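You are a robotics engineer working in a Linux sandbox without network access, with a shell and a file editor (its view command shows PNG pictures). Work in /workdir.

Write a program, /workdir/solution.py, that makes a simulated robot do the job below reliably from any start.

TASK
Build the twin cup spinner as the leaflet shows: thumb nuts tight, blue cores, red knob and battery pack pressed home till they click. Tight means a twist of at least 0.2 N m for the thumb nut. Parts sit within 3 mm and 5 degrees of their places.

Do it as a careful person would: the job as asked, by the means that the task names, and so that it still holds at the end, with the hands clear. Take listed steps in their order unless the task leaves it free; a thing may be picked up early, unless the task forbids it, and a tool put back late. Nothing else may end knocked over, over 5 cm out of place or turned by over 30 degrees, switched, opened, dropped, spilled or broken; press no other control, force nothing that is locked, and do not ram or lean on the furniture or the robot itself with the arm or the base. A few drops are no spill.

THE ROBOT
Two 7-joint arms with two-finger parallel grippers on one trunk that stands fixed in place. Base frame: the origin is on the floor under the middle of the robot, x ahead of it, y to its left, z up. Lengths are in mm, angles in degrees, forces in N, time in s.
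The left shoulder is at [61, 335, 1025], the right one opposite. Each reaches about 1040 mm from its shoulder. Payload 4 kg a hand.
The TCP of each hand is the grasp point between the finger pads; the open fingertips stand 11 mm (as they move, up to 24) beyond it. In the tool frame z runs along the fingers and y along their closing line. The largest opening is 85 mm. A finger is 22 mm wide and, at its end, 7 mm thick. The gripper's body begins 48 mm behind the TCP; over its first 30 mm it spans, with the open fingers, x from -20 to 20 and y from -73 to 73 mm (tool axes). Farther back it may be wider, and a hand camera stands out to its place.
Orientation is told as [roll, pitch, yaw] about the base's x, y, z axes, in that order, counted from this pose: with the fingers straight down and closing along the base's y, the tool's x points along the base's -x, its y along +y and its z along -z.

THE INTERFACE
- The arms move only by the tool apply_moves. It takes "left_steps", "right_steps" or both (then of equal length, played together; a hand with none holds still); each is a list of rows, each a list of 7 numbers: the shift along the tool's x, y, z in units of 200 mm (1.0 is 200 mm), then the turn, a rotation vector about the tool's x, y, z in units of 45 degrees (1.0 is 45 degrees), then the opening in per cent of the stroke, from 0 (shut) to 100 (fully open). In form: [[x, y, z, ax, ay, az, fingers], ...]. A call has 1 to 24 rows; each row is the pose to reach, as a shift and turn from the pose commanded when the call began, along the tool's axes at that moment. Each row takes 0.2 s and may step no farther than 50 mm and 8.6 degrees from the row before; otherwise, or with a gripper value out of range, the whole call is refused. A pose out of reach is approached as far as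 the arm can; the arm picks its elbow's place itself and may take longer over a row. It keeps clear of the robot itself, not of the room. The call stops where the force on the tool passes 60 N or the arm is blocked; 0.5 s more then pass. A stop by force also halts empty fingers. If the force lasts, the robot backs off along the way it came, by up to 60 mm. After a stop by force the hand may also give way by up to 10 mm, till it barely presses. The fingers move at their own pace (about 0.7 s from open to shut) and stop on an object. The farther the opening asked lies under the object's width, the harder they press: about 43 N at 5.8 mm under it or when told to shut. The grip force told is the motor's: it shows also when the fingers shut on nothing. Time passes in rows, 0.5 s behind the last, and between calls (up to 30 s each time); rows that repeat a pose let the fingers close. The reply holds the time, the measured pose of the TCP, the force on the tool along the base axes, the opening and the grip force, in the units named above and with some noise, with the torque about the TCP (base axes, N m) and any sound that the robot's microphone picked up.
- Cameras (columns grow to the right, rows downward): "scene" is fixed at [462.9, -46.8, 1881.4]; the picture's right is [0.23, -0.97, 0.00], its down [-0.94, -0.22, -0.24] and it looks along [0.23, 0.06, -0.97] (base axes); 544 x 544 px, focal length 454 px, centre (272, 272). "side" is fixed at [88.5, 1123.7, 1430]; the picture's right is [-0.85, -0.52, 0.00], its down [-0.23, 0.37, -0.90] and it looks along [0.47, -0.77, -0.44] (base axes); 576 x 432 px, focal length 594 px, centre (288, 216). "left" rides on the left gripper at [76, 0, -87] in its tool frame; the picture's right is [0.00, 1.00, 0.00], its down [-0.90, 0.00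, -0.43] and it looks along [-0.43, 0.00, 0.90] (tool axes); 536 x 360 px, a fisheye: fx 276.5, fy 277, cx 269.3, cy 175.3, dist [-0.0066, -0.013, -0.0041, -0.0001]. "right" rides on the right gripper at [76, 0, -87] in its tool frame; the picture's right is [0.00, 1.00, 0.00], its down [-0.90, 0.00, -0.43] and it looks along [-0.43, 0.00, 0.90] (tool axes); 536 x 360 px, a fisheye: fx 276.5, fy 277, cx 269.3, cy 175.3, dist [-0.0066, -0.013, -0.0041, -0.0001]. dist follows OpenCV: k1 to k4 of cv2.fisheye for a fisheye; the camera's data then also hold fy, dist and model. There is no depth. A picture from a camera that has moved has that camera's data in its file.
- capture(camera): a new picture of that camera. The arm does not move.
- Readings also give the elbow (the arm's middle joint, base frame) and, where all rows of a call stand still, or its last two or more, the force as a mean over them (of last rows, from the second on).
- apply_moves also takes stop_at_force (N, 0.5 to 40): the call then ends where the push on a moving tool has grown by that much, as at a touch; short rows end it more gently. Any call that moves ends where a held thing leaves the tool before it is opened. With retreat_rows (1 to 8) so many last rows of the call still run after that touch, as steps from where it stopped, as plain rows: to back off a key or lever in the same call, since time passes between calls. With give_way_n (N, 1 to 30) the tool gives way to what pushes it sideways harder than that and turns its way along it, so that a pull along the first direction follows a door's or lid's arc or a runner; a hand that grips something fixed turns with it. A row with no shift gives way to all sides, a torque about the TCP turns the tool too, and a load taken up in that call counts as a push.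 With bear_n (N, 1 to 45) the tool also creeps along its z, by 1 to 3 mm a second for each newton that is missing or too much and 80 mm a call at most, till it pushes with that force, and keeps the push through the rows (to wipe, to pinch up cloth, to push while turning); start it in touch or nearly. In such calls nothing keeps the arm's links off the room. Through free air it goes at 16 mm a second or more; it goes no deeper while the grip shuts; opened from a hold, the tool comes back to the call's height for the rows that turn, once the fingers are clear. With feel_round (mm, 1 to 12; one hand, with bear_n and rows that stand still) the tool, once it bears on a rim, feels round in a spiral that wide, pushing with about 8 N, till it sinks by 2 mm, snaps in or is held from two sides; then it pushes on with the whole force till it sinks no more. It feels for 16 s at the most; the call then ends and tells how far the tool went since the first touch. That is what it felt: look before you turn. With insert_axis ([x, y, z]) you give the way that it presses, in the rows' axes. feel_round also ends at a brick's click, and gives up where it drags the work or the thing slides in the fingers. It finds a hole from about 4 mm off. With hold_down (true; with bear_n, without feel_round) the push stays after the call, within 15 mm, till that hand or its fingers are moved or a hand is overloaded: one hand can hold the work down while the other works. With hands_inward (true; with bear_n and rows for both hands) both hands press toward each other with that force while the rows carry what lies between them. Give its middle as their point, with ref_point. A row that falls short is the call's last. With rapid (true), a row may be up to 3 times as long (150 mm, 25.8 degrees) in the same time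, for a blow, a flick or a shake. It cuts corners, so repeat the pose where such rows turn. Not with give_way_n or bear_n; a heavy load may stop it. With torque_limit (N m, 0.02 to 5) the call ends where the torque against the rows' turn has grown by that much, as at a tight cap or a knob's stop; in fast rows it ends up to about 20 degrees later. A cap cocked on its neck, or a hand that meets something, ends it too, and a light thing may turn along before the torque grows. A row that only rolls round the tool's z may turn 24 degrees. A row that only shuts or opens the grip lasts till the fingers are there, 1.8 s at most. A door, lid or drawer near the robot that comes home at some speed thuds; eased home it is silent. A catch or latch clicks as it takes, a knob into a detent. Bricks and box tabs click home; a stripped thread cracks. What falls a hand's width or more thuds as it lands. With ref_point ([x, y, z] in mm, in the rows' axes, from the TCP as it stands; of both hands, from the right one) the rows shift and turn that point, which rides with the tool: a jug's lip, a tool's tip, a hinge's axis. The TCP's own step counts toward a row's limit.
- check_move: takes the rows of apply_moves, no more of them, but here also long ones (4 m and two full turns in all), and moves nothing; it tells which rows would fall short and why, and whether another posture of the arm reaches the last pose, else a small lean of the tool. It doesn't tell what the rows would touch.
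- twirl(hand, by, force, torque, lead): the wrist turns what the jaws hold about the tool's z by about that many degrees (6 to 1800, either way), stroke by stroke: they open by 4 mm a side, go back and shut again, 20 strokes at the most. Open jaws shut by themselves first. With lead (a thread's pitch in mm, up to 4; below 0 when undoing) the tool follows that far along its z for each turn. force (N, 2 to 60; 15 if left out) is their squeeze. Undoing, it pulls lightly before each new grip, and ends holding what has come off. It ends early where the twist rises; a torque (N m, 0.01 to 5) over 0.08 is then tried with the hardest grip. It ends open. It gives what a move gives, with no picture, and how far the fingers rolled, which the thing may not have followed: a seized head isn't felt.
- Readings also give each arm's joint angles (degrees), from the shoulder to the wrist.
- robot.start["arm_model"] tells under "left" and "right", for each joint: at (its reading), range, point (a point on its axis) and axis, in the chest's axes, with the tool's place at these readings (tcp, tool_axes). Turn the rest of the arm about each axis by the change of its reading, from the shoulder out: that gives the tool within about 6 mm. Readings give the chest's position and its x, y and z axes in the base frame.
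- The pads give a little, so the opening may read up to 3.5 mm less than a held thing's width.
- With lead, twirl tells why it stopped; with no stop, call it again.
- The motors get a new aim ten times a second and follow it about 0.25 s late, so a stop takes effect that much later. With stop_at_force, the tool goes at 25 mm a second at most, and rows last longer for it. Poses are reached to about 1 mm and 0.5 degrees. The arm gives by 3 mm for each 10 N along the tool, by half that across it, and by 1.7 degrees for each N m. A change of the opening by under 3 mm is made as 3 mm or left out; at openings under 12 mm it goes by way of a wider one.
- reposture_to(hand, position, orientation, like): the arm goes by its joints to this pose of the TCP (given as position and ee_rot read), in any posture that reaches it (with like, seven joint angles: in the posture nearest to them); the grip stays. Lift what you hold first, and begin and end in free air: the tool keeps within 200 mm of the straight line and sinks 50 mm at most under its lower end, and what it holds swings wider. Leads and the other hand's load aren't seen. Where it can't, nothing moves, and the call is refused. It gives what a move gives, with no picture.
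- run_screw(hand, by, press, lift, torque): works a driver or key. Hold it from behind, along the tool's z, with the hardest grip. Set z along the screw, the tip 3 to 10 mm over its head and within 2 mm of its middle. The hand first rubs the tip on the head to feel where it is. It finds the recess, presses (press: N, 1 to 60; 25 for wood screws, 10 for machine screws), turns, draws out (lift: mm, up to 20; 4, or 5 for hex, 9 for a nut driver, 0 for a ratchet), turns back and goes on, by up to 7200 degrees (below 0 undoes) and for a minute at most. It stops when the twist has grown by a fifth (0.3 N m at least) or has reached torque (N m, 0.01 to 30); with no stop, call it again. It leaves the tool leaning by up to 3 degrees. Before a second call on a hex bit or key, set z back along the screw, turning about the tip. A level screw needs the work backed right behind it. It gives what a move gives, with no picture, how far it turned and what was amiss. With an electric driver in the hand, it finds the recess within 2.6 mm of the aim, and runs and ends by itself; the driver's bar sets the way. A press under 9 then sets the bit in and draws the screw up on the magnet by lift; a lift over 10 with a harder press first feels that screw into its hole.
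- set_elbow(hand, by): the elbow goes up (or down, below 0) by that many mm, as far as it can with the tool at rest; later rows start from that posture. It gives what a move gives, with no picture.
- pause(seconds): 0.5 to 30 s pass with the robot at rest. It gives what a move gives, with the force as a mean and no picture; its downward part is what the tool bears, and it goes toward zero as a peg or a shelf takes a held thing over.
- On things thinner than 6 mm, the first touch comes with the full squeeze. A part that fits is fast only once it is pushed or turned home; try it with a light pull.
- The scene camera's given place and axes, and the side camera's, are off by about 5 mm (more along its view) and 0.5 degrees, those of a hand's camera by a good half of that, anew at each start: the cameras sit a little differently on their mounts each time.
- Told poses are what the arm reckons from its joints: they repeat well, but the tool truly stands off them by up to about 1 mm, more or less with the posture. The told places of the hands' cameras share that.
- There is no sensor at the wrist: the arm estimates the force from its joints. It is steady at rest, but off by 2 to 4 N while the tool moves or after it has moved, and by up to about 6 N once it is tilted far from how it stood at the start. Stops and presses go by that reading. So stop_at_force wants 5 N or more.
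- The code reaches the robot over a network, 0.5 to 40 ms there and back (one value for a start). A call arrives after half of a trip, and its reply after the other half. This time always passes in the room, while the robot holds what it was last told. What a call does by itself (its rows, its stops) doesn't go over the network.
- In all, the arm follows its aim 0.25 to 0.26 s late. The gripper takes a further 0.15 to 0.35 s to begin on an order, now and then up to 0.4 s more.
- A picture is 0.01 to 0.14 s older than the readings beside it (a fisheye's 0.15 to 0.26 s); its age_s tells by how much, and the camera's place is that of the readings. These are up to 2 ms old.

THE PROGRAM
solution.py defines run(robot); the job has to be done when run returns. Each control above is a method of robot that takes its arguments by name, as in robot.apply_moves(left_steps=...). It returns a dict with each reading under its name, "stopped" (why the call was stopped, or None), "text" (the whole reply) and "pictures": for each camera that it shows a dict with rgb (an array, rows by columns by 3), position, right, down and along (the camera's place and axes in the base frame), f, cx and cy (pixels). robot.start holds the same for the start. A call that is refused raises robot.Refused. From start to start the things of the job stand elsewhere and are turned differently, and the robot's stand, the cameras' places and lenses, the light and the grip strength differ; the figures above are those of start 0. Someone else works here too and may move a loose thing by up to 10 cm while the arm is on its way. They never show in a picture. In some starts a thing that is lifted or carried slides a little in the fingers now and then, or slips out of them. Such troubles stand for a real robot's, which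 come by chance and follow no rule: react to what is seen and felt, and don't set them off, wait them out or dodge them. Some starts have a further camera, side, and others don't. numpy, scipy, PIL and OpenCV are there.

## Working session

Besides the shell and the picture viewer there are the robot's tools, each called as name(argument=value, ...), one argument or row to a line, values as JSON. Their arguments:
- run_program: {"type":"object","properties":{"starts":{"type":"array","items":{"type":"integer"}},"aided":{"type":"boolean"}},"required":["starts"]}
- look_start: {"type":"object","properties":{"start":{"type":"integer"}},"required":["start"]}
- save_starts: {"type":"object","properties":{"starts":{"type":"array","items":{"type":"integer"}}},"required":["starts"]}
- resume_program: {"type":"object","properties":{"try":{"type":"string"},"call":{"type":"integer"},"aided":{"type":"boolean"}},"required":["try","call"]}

Start 0 reads:
time: 0.0
left_position: [436.0, 146.3, 1049.3]
left_ee_rot: [0.0, 0.0, 0.0]
left_wrist_force: [0.0, 0.0, 0.0]
left_wrist_torque: [0.0, 0.0, 0.0]
left_gripper_width: 85.1
left_grasp_force: 0.2
left_joint angles: [8.3, 17.2, -23.9, 87.1, 7.1, 77.2, 147.2]
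left_elbow: [181.9, 318.0, 1427.1]
right_position: [414.2, -200.2, 1093.9]
right_ee_rot: [0.0, 0.0, -0.1]
right_wrist_force: [0.0, 0.0, 0.0]
right_wrist_torque: [0.0, 0.0, 0.0]
right_gripper_width: 85.1
right_grasp_force: 0.1
right_joint angles: [-30.3, 21.5, -72.0, 86.4, 20.5, 86.8, 138.3]
right_elbow: [183.0, -413.7, 1418.2]
chest position: [0.1, -0.2, 1024.5]
chest axes: [[1.0, 0.0, 0.0], [0.0, 1.0, 0.0], [0.0, 0.0, 1.0]]
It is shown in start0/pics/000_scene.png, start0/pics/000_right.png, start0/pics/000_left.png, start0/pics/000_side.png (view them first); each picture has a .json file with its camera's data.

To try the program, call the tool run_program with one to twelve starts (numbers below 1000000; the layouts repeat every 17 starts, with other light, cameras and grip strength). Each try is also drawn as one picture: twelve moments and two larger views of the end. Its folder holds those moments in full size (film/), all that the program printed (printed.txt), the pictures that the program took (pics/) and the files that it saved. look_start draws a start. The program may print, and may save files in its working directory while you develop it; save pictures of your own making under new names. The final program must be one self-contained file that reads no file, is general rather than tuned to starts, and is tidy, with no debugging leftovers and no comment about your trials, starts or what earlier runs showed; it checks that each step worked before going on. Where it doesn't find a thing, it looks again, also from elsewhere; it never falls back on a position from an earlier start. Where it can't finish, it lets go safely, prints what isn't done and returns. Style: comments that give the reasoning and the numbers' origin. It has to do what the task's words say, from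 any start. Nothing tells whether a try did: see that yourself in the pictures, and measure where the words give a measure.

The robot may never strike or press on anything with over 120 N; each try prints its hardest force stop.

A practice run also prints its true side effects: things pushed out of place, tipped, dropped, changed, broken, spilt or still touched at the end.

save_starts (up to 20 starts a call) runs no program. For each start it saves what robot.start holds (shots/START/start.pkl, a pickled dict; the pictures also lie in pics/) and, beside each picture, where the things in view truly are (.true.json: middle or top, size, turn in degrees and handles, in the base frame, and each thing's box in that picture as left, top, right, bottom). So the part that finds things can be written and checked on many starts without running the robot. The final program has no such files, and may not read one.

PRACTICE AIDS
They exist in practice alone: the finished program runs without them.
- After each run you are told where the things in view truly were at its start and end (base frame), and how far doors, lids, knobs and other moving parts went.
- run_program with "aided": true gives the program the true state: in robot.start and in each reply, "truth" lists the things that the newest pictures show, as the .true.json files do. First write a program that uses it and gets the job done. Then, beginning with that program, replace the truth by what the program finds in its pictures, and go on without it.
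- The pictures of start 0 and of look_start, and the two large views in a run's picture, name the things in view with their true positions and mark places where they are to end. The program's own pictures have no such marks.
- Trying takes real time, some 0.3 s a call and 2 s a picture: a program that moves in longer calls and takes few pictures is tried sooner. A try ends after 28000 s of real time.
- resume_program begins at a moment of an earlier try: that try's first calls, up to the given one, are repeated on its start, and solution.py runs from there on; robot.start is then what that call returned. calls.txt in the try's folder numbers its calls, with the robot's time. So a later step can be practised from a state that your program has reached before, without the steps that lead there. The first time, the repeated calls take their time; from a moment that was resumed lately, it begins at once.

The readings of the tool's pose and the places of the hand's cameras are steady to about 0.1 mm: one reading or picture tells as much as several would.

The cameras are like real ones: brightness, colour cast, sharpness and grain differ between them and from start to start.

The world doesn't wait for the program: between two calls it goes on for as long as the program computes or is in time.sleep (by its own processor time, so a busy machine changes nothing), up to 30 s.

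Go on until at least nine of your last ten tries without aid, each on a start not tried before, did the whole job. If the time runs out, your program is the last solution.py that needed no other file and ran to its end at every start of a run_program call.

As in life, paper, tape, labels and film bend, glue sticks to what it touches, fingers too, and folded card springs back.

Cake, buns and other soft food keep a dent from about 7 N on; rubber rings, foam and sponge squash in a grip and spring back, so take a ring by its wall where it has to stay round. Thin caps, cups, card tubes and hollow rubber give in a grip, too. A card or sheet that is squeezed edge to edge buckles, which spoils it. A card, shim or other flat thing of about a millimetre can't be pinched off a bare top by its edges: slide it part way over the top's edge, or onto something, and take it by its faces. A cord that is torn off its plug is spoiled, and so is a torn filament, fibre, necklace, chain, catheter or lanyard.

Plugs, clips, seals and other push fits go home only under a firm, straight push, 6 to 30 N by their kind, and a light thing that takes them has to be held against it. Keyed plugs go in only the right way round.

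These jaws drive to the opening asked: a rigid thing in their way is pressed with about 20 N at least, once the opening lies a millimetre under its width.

```bash
cd /workdir; ls -laR . | head -50; cat start0/pics/*.json; nproc; free -g; python3 -c "import sys,cv2,numpy,scipy;print(sys.version,cv2.__version__,numpy.__version__,scipy.__version__)"
```

```text
.:
total 16
drwxr-xr-x  4 agent agent 4096 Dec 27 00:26 .
drwxr-xr-x 22 root  root  4096 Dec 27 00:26 ..
drwxr-xr-x  2 agent agent 4096 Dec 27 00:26 pics
drwxr-xr-x  3 agent agent 4096 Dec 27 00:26 start0

./pics:
total 8
drwxr-xr-x 2 agent agent 4096 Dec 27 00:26 .
drwxr-xr-x 4 agent agent 4096 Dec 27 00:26 ..

./start0:
total 12
drwxr-xr-x 3 agent agent 4096 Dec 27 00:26 .
drwxr-xr-x 4 agent agent 4096 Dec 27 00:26 ..
drwxr-xr-x 2 agent agent 4096 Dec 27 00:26 pics

./start0/pics:
total 1504
drwxr-xr-x 2 agent agent   4096 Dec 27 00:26 .
drwxr-xr-x 3 agent agent   4096 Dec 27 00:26 ..
-rw-r--r-- 1 agent agent    269 Jan  1  1970 000_left.json
-rw-r--r-- 1 agent agent 297291 Jan  1  1970 000_left.png
-rw-r--r-- 1 agent agent    271 Jan  1  1970 000_right.json
-rw-r--r-- 1 agent agent 321209 Jan  1  1970 000_right.png
-rw-r--r-- 1 agent agent    194 Jan  1  1970 000_scene.json
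-rw-r--r-- 1 agent agent 483363 Jan  1  1970 000_scene.png
-rw-r--r-- 1 agent agent    196 Jan  1  1970 000_side.json
-rw-r--r-- 1 agent agent 405087 Jan  1  1970 000_side.png
{"position": [359.7, 146.4, 1135.3], "right": [-0.0009, 1.0, 0.0001], "down": [0.903, 0.0008, 0.4297], "along": [0.4297, 0.0005, -0.903], "f": 276.5, "cx": 269.3, "cy": 175.3, "fy": 277.0, "dist": [-0.0066, -0.013, -0.0041, -0.0001], "model": "fisheye", "age_s": 0.188}{"position": [338.0, -199.5, 1180.1], "right": [-0.0002, 1.0, 0.001], "down": [0.9026, -0.0002, 0.4304], "along": [0.4304, 0.001, -0.9026], "f": 276.5, "cx": 269.3, "cy": 175.3, "fy": 277.0, "dist": [-0.0066, -0.013, -0.0041, -0.0001], "model": "fisheye", "age_s": 0.222}{"position": [462.9, -46.8, 1881.4], "right": [0.2307, -0.973, 0.0], "down": [-0.9445, -0.224, -0.2403], "along": [0.2338, 0.0554, -0.9707], "f": 453.5, "cx": 272.0, "cy": 272.0, "age_s": 0.102}{"position": [88.5, 1123.7, 1430.0], "right": [-0.8518, -0.5238, 0.0], "down": [-0.2289, 0.3723, -0.8994], "along": [0.4711, -0.7662, -0.4371], "f": 593.5, "cx": 288.0, "cy": 216.0, "age_s": 0.08}2
               total        used        free      shared  buff/cache   available
Mem:               3           0           3           0           0           3
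Swap:              0           0           0
3.13.15 (main, Aug  5 2026, 12:25:43) [GCC 15.3.0] 4.12.0 2.3.5 1.16.1
```

View /workdir/start0/pics/000_scene.png

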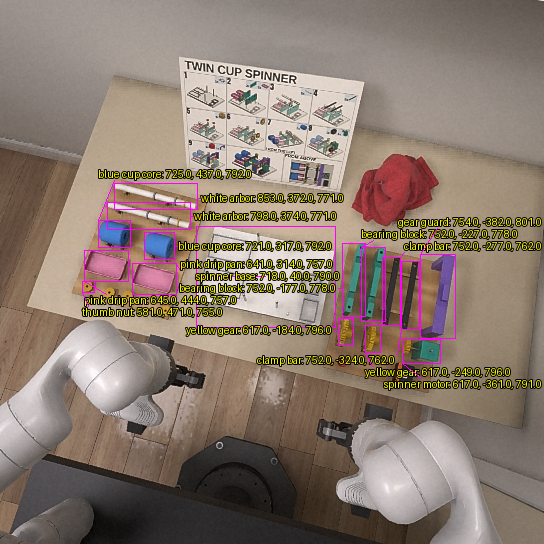

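View /workdir/start0/pics/000_right.png

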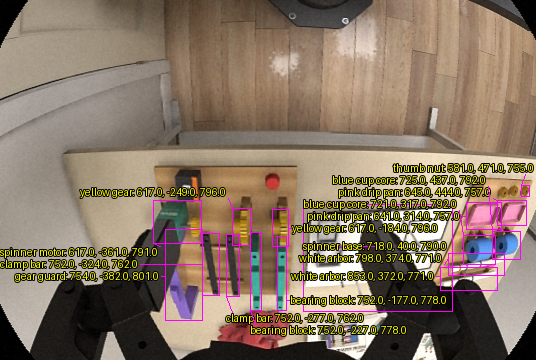

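View /workdir/start0/pics/000_left.png

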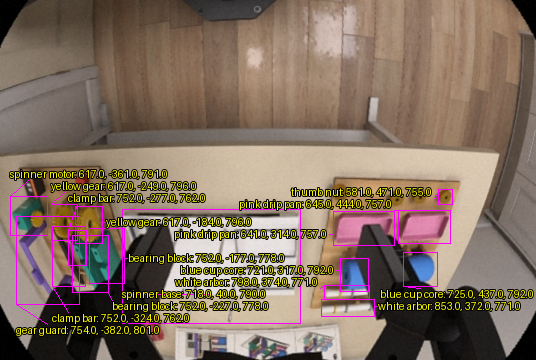

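View /workdir/start0/pics/000_side.png

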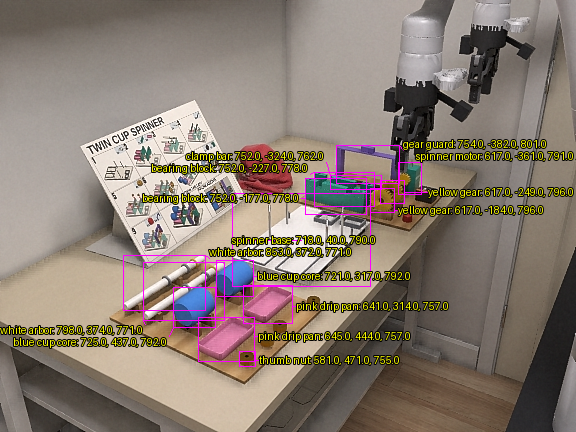

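save_starts(
  starts=[0,1,2,3,4,5,6,7,8,9,10,11,12,13,14,15,16],
)

```text
shots/0: start.pkl, pics/000_scene.true.json, pics/000_right.true.json, pics/000_left.true.json, pics/000_side.true.json
shots/1: start.pkl, pics/000_scene.true.json, pics/000_right.true.json, pics/000_left.true.json, pics/000_side.true.json
shots/2: start.pkl, pics/000_scene.true.json, pics/000_right.true.json, pics/000_left.true.json, pics/000_side.true.json
shots/3: start.pkl, pics/000_scene.true.json, pics/000_right.true.json, pics/000_left.true.json, pics/000_side.true.json
shots/4: start.pkl, pics/000_scene.true.json, pics/000_right.true.json, pics/000_left.true.json, pics/000_side.true.json
shots/5: start.pkl, pics/000_scene.true.json, pics/000_right.true.json, pics/000_left.true.json, pics/000_side.true.json
shots/6: start.pkl, pics/000_scene.true.json, pics/000_right.true.json, pics/000_left.true.json, pics/000_side.true.json
shots/7: start.pkl, pics/000_scene.true.json, pics/000_right.true.json, pics/000_left.true.json, pics/000_side.true.json
shots/8: start.pkl, pics/000_scene.true.json, pics/000_right.true.json, pics/000_left.true.json, pics/000_side.true.json
shots/9: start.pkl, pics/000_scene.true.json, pics/000_right.true.json, pics/000_left.true.json, pics/000_side.true.json
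shots/10: start.pkl, pics/000_scene.true.json, pics/000_right.true.json, pics/000_left.true.json, pics/000_side.true.json
shots/11: start.pkl, pics/000_scene.true.json, pics/000_right.true.json, pics/000_left.true.json, pics/000_side.true.json
shots/12: start.pkl, pics/000_scene.true.json, pics/000_right.true.json, pics/000_left.true.json, pics/000_side.true.json
shots/13: start.pkl, pics/000_scene.true.json, pics/000_right.true.json, pics/000_left.true.json, pics/000_side.true.json
shots/14: start.pkl, pics/000_scene.true.json, pics/000_right.true.json, pics/000_left.true.json, pics/000_side.true.json
shots/15: start.pkl, pics/000_scene.true.json, pics/000_right.true.json, pics/000_left.true.json, pics/000_side.true.json
shots/16: start.pkl, pics/000_scene.true.json, pics/000_right.true.json, pics/000_left.true.json, pics/000_side.true.json
```

```bash
cd /workdir; ls -R shots/0; python3 - <<'E'
import pickle,json
s=pickle.load(open('shots/0/start.pkl','rb'))
for k,v in s.items():
    if k=='pictures':
        for c,p in v.items(): print(c,{a:(b if a!='rgb' else b.shape) for a,b in p.items()})
    else: print(k,':',v)
for c in ['scene','side','left','right']:
    print(c)
    t=json.load(open(f'shots/0/pics/000_{c}.true.json'))
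    if isinstance(t,list):
        for x in t: print(x)
    else: print(t)
E
```

```text
shots/0:
pics
start.pkl

shots/0/pics:
000_left.json
000_left.png
000_left.true.json
000_right.json
000_right.png
000_right.true.json
000_scene.json
000_scene.png
000_scene.true.json
000_side.json
000_side.png
000_side.true.json
stopped : None
text : time: 0.0
left_position: [436.0, 146.3, 1049.3]
left_ee_rot: [0.0, 0.0, 0.0]
left_wrist_force: [0.0, 0.0, 0.0]
left_wrist_torque: [0.0, 0.0, 0.0]
left_gripper_width: 85.1
left_grasp_force: 0.2
left_joint angles: [8.3, 17.2, -23.9, 87.1, 7.1, 77.2, 147.2]
left_elbow: [181.9, 318.0, 1427.1]
right_position: [414.2, -200.2, 1093.9]
right_ee_rot: [0.0, 0.0, -0.1]
right_wrist_force: [0.0, 0.0, 0.0]
right_wrist_torque: [0.0, 0.0, 0.0]
right_gripper_width: 85.1
right_grasp_force: 0.1
right_joint angles: [-30.3, 21.5, -72.0, 86.4, 20.5, 86.8, 138.3]
right_elbow: [183.0, -413.7, 1418.2]
chest position: [0.1, -0.2, 1024.5]
chest axes: [[1.0, 0.0, 0.0], [0.0, 1.0, 0.0], [0.0, 0.0, 1.0]]
time : 0.0
left_position : [436.0, 146.3, 1049.3]
left_ee_rot : [0.0, 0.0, 0.0]
left_wrist_force : [0.0, 0.0, 0.0]
left_wrist_torque : [0.0, 0.0, 0.0]
left_gripper_width : 85.1
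left_grasp_force : 0.2
left_joint angles : [8.3, 17.2, -23.9, 87.1, 7.1, 77.2, 147.2]
left_elbow : [181.9, 318.0, 1427.1]
right_position : [414.2, -200.2, 1093.9]
right_ee_rot : [0.0, 0.0, -0.1]
right_wrist_force : [0.0, 0.0, 0.0]
right_wrist_torque : [0.0, 0.0, 0.0]
right_gripper_width : 85.1
right_grasp_force : 0.1
right_joint angles : [-30.3, 21.5, -72.0, 86.4, 20.5, 86.8, 138.3]
right_elbow : [183.0, -413.7, 1418.2]
chest position : [0.1, -0.2, 1024.5]
chest axes : [[1.0, 0.0, 0.0], [0.0, 1.0, 0.0], [0.0, 0.0, 1.0]]
scene {'position': array([ 462.9,  -46.8, 1881.4]), 'right': array([ 0.2307, -0.973 ,  0.    ]), 'down': array([-0.9445, -0.224 , -0.2403]), 'along': array([ 0.2338,  0.0554, -0.9707]), 'f': 453.5, 'cx': 272.0, 'cy': 272.0, 'age_s': 0.102, 'rgb': (544, 544, 3)}
right {'position': array([ 338. , -199.5, 1180.1]), 'right': array([-2.e-04,  1.e+00,  1.e-03]), 'down': array([ 9.026e-01, -2.000e-04,  4.304e-01]), 'along': array([ 0.4304,  0.001 , -0.9026]), 'f': 276.5, 'cx': 269.3, 'cy': 175.3, 'fy': 277.0, 'dist': array([-0.0066, -0.013 , -0.0041, -0.0001]), 'model': 'fisheye', 'age_s': 0.222, 'rgb': (360, 536, 3)}
left {'position': array([ 359.7,  146.4, 1135.3]), 'right': array([-9.e-04,  1.e+00,  1.e-04]), 'down': array([9.030e-01, 8.000e-04, 4.297e-01]), 'along': array([ 4.297e-01,  5.000e-04, -9.030e-01]), 'f': 276.5, 'cx': 269.3, 'cy': 175.3, 'fy': 277.0, 'dist': array([-0.0066, -0.013 , -0.0041, -0.0001]), 'model': 'fisheye', 'age_s': 0.188, 'rgb': (360, 536, 3)}
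side {'position': array([  88.5, 1123.7, 1430. ]), 'right': array([-0.8518, -0.5238,  0.    ]), 'down': array([-0.2289,  0.3723, -0.8994]), 'along': array([ 0.4711, -0.7662, -0.4371]), 'f': 593.5, 'cx': 288.0, 'cy': 216.0, 'age_s': 0.08, 'rgb': (432, 576, 3)}
arm_model : {'left': {'at': [8.34, 17.24, -23.89, 87.06, 7.06, 77.19, 147.16], 'range': [[-175.0, 175.0], [-126.0, 126.0], [-175.0, 175.0], [2.0, 145.0], [-175.0, 175.0], [-117.0, 117.0], [-175.0, 175.0]], 'point': [[60.0, 330.0, -128.4], [60.8, 335.3, 0.0], [123.4, 332.6, 200.9], [181.8, 318.1, 402.6], [349.2, 202.5, 357.2], [435.9, 146.3, 333.7], [435.9, 146.1, 166.3]], 'axis': [[0.0, 0.0, -1.0], [0.145, 0.9894, 0.0], [0.2932, -0.043, 0.9551], [0.5153, 0.8485, -0.12], [0.8193, -0.5289, -0.2216], [0.5423, 0.8402, -0.0002], [0.0001, -0.0002, -1.0]], 'slides': [False, False, False, False, False, False, False], 'tcp': [435.9, 146.1, 24.2], 'tool_axes': [[-1.0, 0.0, -0.0001], [0.0, 1.0, -0.0002], [0.0001, -0.0002, -1.0]]}, 'right': {'at': [-30.35, 21.53, -72.03, 86.41, 20.46, 86.8, 138.34], 'range': [[-175.0, 175.0], [-126.0, 126.0], [-175.0, 175.0], [2.0, 145.0], [-175.0, 175.0], [-117.0, 117.0], [-175.0, 175.0]], 'point': [[60.0, -330.0, -128.4], [57.3, -334.6, 0.0], [120.7, -379.2, 195.7], [183.5, -413.6, 393.6], [335.2, -270.9, 384.4], [414.2, -200.5, 378.6], [414.2, -200.3, 211.2]], 'axis': [[0.0, 0.0, 1.0], [0.5053, 0.863, 0.0], [-0.3167, 0.1854, -0.9302], [-0.6077, 0.7133, 0.3491], [-0.7467, -0.6629, 0.0547], [-0.6639, 0.7478, 0.0], [-0.0008, -0.0008, 1.0]], 'slides': [False, False, False, False, False, False, False], 'tcp': [414.3, -200.2, 69.1], 'tool_axes': [[-1.0, 0.0011, -0.0008], [0.0011, 1.0, 0.0008], [0.0008, 0.0008, -1.0]]}}
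scene
{'time_s': 0.0, 'things': [{'name': 'spinner base', 'centre': [718.0, 40.0, 790.0], 'size': [320.0, 200.0, 101.0], 'yaw': -89.0, 'tilt': 0, 'foot_top_z': [740.0, 840.0], 'box': [196, 226, 335, 327]}, {'name': 'pink drip pan', 'centre': [645.0, 444.0, 757.0], 'size': [100.0, 56.0, 18.0], 'yaw': -92.0, 'tilt': 0, 'foot_top_z': [748.0, 766.0], 'box': [84, 250, 128, 281]}, {'name': 'bearing block', 'centre': [752.0, -177.0, 778.0], 'size': [14.0, 176.0, 61.0], 'yaw': -90.0, 'tilt': 0, 'foot_top_z': [748.0, 808.0], 'box': [342, 243, 365, 316]}, {'name': 'clamp bar', 'centre': [752.0, -277.0, 762.0], 'size': [14.0, 176.0, 8.0], 'yaw': -90.0, 'tilt': 0, 'foot_top_z': [758.0, 766.0], 'box': [382, 257, 400, 325]}, {'name': 'white arbor', 'centre': [798.0, 374.0, 771.0], 'size': [24.0, 24.0, 223.0], 'yaw': -111.0, 'tilt': 90, 'foot_top_z': [759.0, 783.0], 'box': [107, 202, 190, 229]}, {'name': 'yellow gear', 'centre': [617.0, -184.0, 796.0], 'size': [62.0, 62.0, 24.0], 'yaw': 92.0, 'tilt': 90, 'foot_top_z': [765.0, 827.0], 'box': [338, 318, 353, 345]}, {'name': 'pink drip pan', 'centre': [641.0, 314.0, 757.0], 'size': [100.0, 56.0, 18.0], 'yaw': -92.0, 'tilt': 0, 'foot_top_z': [748.0, 766.0], 'box': [132, 263, 176, 294]}, {'name': 'bearing block', 'centre': [752.0, -227.0, 778.0], 'size': [14.0, 176.0, 61.0], 'yaw': -90.0, 'tilt': 0, 'foot_top_z': [748.0, 808.0], 'box': [361, 247, 385, 321]}, {'name': 'clamp bar', 'centre': [752.0, -324.0, 762.0], 'size': [14.0, 176.0, 8.0], 'yaw': -90.0, 'tilt': 0, 'foot_top_z': [758.0, 766.0], 'box': [401, 261, 419, 329]}, {'name': 'white arbor', 'centre': [853.0, 372.0, 771.0], 'size': [24.0, 24.0, 223.0], 'yaw': -111.0, 'tilt': 90, 'foot_top_z': [759.0, 783.0], 'box': [114, 183, 197, 209]}, {'name': 'yellow gear', 'centre': [617.0, -249.0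, 796.0], 'size': [62.0, 62.0, 24.0], 'yaw': 92.0, 'tilt': 90, 'foot_top_z': [765.0, 827.0], 'box': [365, 325, 380, 352]}, {'name': 'spinner motor', 'centre': [617.0, -361.0, 791.0], 'size': [74.0, 42.0, 86.0], 'yaw': -90.0, 'tilt': 0, 'foot_top_z': [748.0, 834.0], 'box': [402, 339, 440, 363]}, {'name': 'gear guard', 'centre': [754.0, -382.0, 801.0], 'size': [26.0, 192.0, 106.0], 'yaw': -90.0, 'tilt': 0, 'foot_top_z': [748.0, 854.0], 'box': [420, 254, 455, 338]}, {'name': 'blue cup core', 'centre': [725.0, 437.0, 792.0], 'size': [56.0, 56.0, 60.0], 'yaw': 114.0, 'tilt': 90, 'foot_top_z': [764.0, 820.0], 'box': [98, 220, 130, 247]}, {'name': 'blue cup core', 'centre': [721.0, 317.0, 792.0], 'size': [56.0, 56.0, 60.0], 'yaw': 112.0, 'tilt': 90, 'foot_top_z': [764.0, 820.0], 'box': [144, 232, 174, 259]}, {'name': 'thumb nut', 'centre': [581.0, 471.0, 755.0], 'size': [26.0, 26.0, 14.0], 'yaw': -92.0, 'tilt': 0, 'foot_top_z': [748.0, 762.0], 'box': [82, 281, 94, 292]}]}
side
{'time_s': 0.0, 'things': [{'name': 'spinner base', 'centre': [718.0, 40.0, 790.0], 'size': [320.0, 200.0, 101.0], 'yaw': -89.0, 'tilt': 0, 'foot_top_z': [740.0, 840.0], 'box': [232, 193, 370, 286]}, {'name': 'pink drip pan', 'centre': [645.0, 444.0, 757.0], 'size': [100.0, 56.0, 18.0], 'yaw': -92.0, 'tilt': 0, 'foot_top_z': [748.0, 766.0], 'box': [198, 317, 254, 361]}, {'name': 'bearing block', 'centre': [752.0, -177.0, 778.0], 'size': [14.0, 176.0, 61.0], 'yaw': -90.0, 'tilt': 0, 'foot_top_z': [748.0, 808.0], 'box': [305, 178, 366, 214]}, {'name': 'clamp bar', 'centre': [752.0, -277.0, 762.0], 'size': [14.0, 176.0, 8.0], 'yaw': -90.0, 'tilt': 0, 'foot_top_z': [758.0, 766.0]}, {'name': 'white arbor', 'centre': [798.0, 374.0, 771.0], 'size': [24.0, 24.0, 223.0], 'yaw': -111.0, 'tilt': 90, 'foot_top_z': [759.0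, 783.0], 'box': [143, 262, 224, 320]}, {'name': 'yellow gear', 'centre': [617.0, -184.0, 796.0], 'size': [62.0, 62.0, 24.0], 'yaw': 92.0, 'tilt': 90, 'foot_top_z': [765.0, 827.0], 'box': [370, 188, 394, 212]}, {'name': 'pink drip pan', 'centre': [641.0, 314.0, 757.0], 'size': [100.0, 56.0, 18.0], 'yaw': -92.0, 'tilt': 0, 'foot_top_z': [748.0, 766.0], 'box': [243, 285, 292, 323]}, {'name': 'bearing block', 'centre': [752.0, -227.0, 778.0], 'size': [14.0, 176.0, 61.0], 'yaw': -90.0, 'tilt': 0, 'foot_top_z': [748.0, 808.0], 'box': [314, 172, 374, 206]}, {'name': 'clamp bar', 'centre': [752.0, -324.0, 762.0], 'size': [14.0, 176.0, 8.0], 'yaw': -90.0, 'tilt': 0, 'foot_top_z': [758.0, 766.0], 'box': [330, 175, 381, 189]}, {'name': 'white arbor', 'centre': [853.0, 372.0, 771.0], 'size': [24.0, 24.0, 223.0], 'yaw': -111.0, 'tilt': 90, 'foot_top_z': [759.0, 783.0], 'box': [123, 255, 205, 310]}, {'name': 'yellow gear', 'centre': [617.0, -249.0, 796.0], 'size': [62.0, 62.0, 24.0], 'yaw': 92.0, 'tilt': 90, 'foot_top_z': [765.0, 827.0], 'box': [380, 180, 404, 203]}, {'name': 'spinner motor', 'centre': [617.0, -361.0, 791.0], 'size': [74.0, 42.0, 86.0], 'yaw': -90.0, 'tilt': 0, 'foot_top_z': [748.0, 834.0], 'box': [398, 162, 421, 194]}, {'name': 'gear guard', 'centre': [754.0, -382.0, 801.0], 'size': [26.0, 192.0, 106.0], 'yaw': -90.0, 'tilt': 0, 'foot_top_z': [748.0, 854.0], 'box': [336, 145, 399, 183]}, {'name': 'blue cup core', 'centre': [725.0, 437.0, 792.0], 'size': [56.0, 56.0, 60.0], 'yaw': 114.0, 'tilt': 90, 'foot_top_z': [764.0, 820.0], 'box': [173, 287, 215, 327]}, {'name': 'blue cup core', 'centre': [721.0, 317.0, 792.0], 'size': [56.0, 56.0, 60.0], 'yaw': 112.0, 'tilt': 90, 'foot_top_z': [764.0, 820.0], 'box': [216, 260, 253, 296]}, {'name': 'thumb nut', 'centre': [581.0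, 471.0, 755.0], 'size': [26.0, 26.0, 14.0], 'yaw': -92.0, 'tilt': 0, 'foot_top_z': [748.0, 762.0], 'box': [239, 351, 255, 366]}]}
left
{'time_s': 0.0, 'things': [{'name': 'spinner base', 'centre': [718.0, 40.0, 790.0], 'size': [320.0, 200.0, 101.0], 'yaw': -89.0, 'tilt': 0, 'foot_top_z': [740.0, 840.0], 'box': [122, 209, 300, 323]}, {'name': 'pink drip pan', 'centre': [645.0, 444.0, 757.0], 'size': [100.0, 56.0, 18.0], 'yaw': -92.0, 'tilt': 0, 'foot_top_z': [748.0, 766.0], 'box': [398, 210, 450, 243]}, {'name': 'bearing block', 'centre': [752.0, -177.0, 778.0], 'size': [14.0, 176.0, 61.0], 'yaw': -90.0, 'tilt': 0, 'foot_top_z': [748.0, 808.0], 'box': [89, 228, 124, 283]}, {'name': 'clamp bar', 'centre': [752.0, -277.0, 762.0], 'size': [14.0, 176.0, 8.0], 'yaw': -90.0, 'tilt': 0, 'foot_top_z': [758.0, 766.0], 'box': [68, 230, 86, 265]}, {'name': 'white arbor', 'centre': [798.0, 374.0, 771.0], 'size': [24.0, 24.0, 223.0], 'yaw': -111.0, 'tilt': 90, 'foot_top_z': [759.0, 783.0], 'box': [324, 285, 369, 299]}, {'name': 'yellow gear', 'centre': [617.0, -184.0, 796.0], 'size': [62.0, 62.0, 24.0], 'yaw': 92.0, 'tilt': 90, 'foot_top_z': [765.0, 827.0], 'box': [75, 206, 102, 243]}, {'name': 'pink drip pan', 'centre': [641.0, 314.0, 757.0], 'size': [100.0, 56.0, 18.0], 'yaw': -92.0, 'tilt': 0, 'foot_top_z': [748.0, 766.0], 'box': [333, 211, 394, 245]}, {'name': 'bearing block', 'centre': [752.0, -227.0, 778.0], 'size': [14.0, 176.0, 61.0], 'yaw': -90.0, 'tilt': 0, 'foot_top_z': [748.0, 808.0], 'box': [72, 235, 108, 292]}, {'name': 'clamp bar', 'centre': [752.0, -324.0, 762.0], 'size': [14.0, 176.0, 8.0], 'yaw': -90.0, 'tilt': 0, 'foot_top_z': [758.0, 766.0], 'box': [52, 226, 85, 286]}, {'name': 'white arbor', 'centre': [853.0, 372.0, 771.0], 'size': [24.0, 24.0, 223.0], 'yaw': -111.0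, 'tilt': 90, 'foot_top_z': [759.0, 783.0], 'box': [321, 299, 374, 316]}, {'name': 'yellow gear', 'centre': [617.0, -249.0, 796.0], 'size': [62.0, 62.0, 24.0], 'yaw': 92.0, 'tilt': 90, 'foot_top_z': [765.0, 827.0], 'box': [51, 204, 77, 240]}, {'name': 'spinner motor', 'centre': [617.0, -361.0, 791.0], 'size': [74.0, 42.0, 86.0], 'yaw': -90.0, 'tilt': 0, 'foot_top_z': [748.0, 834.0], 'box': [10, 196, 47, 235]}, {'name': 'gear guard', 'centre': [754.0, -382.0, 801.0], 'size': [26.0, 192.0, 106.0], 'yaw': -90.0, 'tilt': 0, 'foot_top_z': [748.0, 854.0], 'box': [16, 216, 79, 304]}, {'name': 'blue cup core', 'centre': [725.0, 437.0, 792.0], 'size': [56.0, 56.0, 60.0], 'yaw': 114.0, 'tilt': 90, 'foot_top_z': [764.0, 820.0], 'box': [403, 252, 437, 286]}, {'name': 'blue cup core', 'centre': [721.0, 317.0, 792.0], 'size': [56.0, 56.0, 60.0], 'yaw': 112.0, 'tilt': 90, 'foot_top_z': [764.0, 820.0], 'box': [340, 258, 368, 291]}, {'name': 'thumb nut', 'centre': [581.0, 471.0, 755.0], 'size': [26.0, 26.0, 14.0], 'yaw': -92.0, 'tilt': 0, 'foot_top_z': [748.0, 762.0], 'box': [438, 189, 452, 204]}]}
right
{'time_s': 0.0, 'things': [{'name': 'spinner base', 'centre': [718.0, 40.0, 790.0], 'size': [320.0, 200.0, 101.0], 'yaw': -89.0, 'tilt': 0, 'foot_top_z': [740.0, 840.0], 'box': [303, 204, 452, 311]}, {'name': 'pink drip pan', 'centre': [645.0, 444.0, 757.0], 'size': [100.0, 56.0, 18.0], 'yaw': -92.0, 'tilt': 0, 'foot_top_z': [748.0, 766.0], 'box': [497, 200, 526, 225]}, {'name': 'bearing block', 'centre': [752.0, -177.0, 778.0], 'size': [14.0, 176.0, 61.0], 'yaw': -90.0, 'tilt': 0, 'foot_top_z': [748.0, 808.0], 'box': [277, 236, 286, 310]}, {'name': 'clamp bar', 'centre': [752.0, -277.0, 762.0], 'size': [14.0, 176.0, 8.0], 'yaw': -90.0, 'tilt': 0, 'foot_top_z': [758.0, 766.0], 'box': [226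, 234, 239, 296]}, {'name': 'white arbor', 'centre': [798.0, 374.0, 771.0], 'size': [24.0, 24.0, 223.0], 'yaw': -111.0, 'tilt': 90, 'foot_top_z': [759.0, 783.0], 'box': [448, 253, 504, 275]}, {'name': 'yellow gear', 'centre': [617.0, -184.0, 796.0], 'size': [62.0, 62.0, 24.0], 'yaw': 92.0, 'tilt': 90, 'foot_top_z': [765.0, 827.0], 'box': [272, 209, 288, 246]}, {'name': 'pink drip pan', 'centre': [641.0, 314.0, 757.0], 'size': [100.0, 56.0, 18.0], 'yaw': -92.0, 'tilt': 0, 'foot_top_z': [748.0, 766.0], 'box': [466, 202, 501, 229]}, {'name': 'bearing block', 'centre': [752.0, -227.0, 778.0], 'size': [14.0, 176.0, 61.0], 'yaw': -90.0, 'tilt': 0, 'foot_top_z': [748.0, 808.0], 'box': [250, 232, 261, 310]}, {'name': 'clamp bar', 'centre': [752.0, -324.0, 762.0], 'size': [14.0, 176.0, 8.0], 'yaw': -90.0, 'tilt': 0, 'foot_top_z': [758.0, 766.0], 'box': [202, 233, 219, 295]}, {'name': 'white arbor', 'centre': [853.0, 372.0, 771.0], 'size': [24.0, 24.0, 223.0], 'yaw': -111.0, 'tilt': 90, 'foot_top_z': [759.0, 783.0], 'box': [440, 267, 497, 290]}, {'name': 'yellow gear', 'centre': [617.0, -249.0, 796.0], 'size': [62.0, 62.0, 24.0], 'yaw': 92.0, 'tilt': 90, 'foot_top_z': [765.0, 827.0], 'box': [232, 208, 250, 245]}, {'name': 'spinner motor', 'centre': [617.0, -361.0, 791.0], 'size': [74.0, 42.0, 86.0], 'yaw': -90.0, 'tilt': 0, 'foot_top_z': [748.0, 834.0], 'box': [153, 200, 201, 243]}, {'name': 'gear guard', 'centre': [754.0, -382.0, 801.0], 'size': [26.0, 192.0, 106.0], 'yaw': -90.0, 'tilt': 0, 'foot_top_z': [748.0, 854.0], 'box': [165, 229, 202, 320]}, {'name': 'blue cup core', 'centre': [725.0, 437.0, 792.0], 'size': [56.0, 56.0, 60.0], 'yaw': 114.0, 'tilt': 90, 'foot_top_z': [764.0, 820.0], 'box': [492, 231, 520, 259]}, {'name': 'blue cup core', 'centre': [721.0, 317.0, 792.0], 'size':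 [56.0, 56.0, 60.0], 'yaw': 112.0, 'tilt': 90, 'foot_top_z': [764.0, 820.0], 'box': [463, 235, 495, 264]}, {'name': 'thumb nut', 'centre': [581.0, 471.0, 755.0], 'size': [26.0, 26.0, 14.0], 'yaw': -92.0, 'tilt': 0, 'foot_top_z': [748.0, 762.0], 'box': [521, 185, 529, 196]}]}
```

```bash
cd /workdir; mkdir -p v; cat > crop.py <<'E'
import sys,cv2
def crop(src,dst,x0,y0,x1,y1,s):
    im=cv2.imread(src)[y0:y1,x0:x1]
    cv2.imwrite(dst,cv2.resize(im,None,fx=s,fy=s,interpolation=cv2.INTER_CUBIC))
if __name__=='__main__':
    a=sys.argv
    crop(a[1],a[2],*map(int,a[3:7]),float(a[7]))
E
python3 crop.py shots/0/pics/000_scene.png v/a.png 60 40 480 400 3
python3 crop.py shots/0/pics/000_side.png v/b.png 70 90 460 400 3
python3 - <<'E'
import cv2,numpy as np,json
ims=[cv2.resize(cv2.imread(f'shots/{i}/pics/000_scene.png'),(400,400)) for i in range(1,17)]
cv2.imwrite('v/c.png',np.vstack([np.hstack(ims[i*4:i*4+4]) for i in range(4)]))
E
```

```text
(no output)
```

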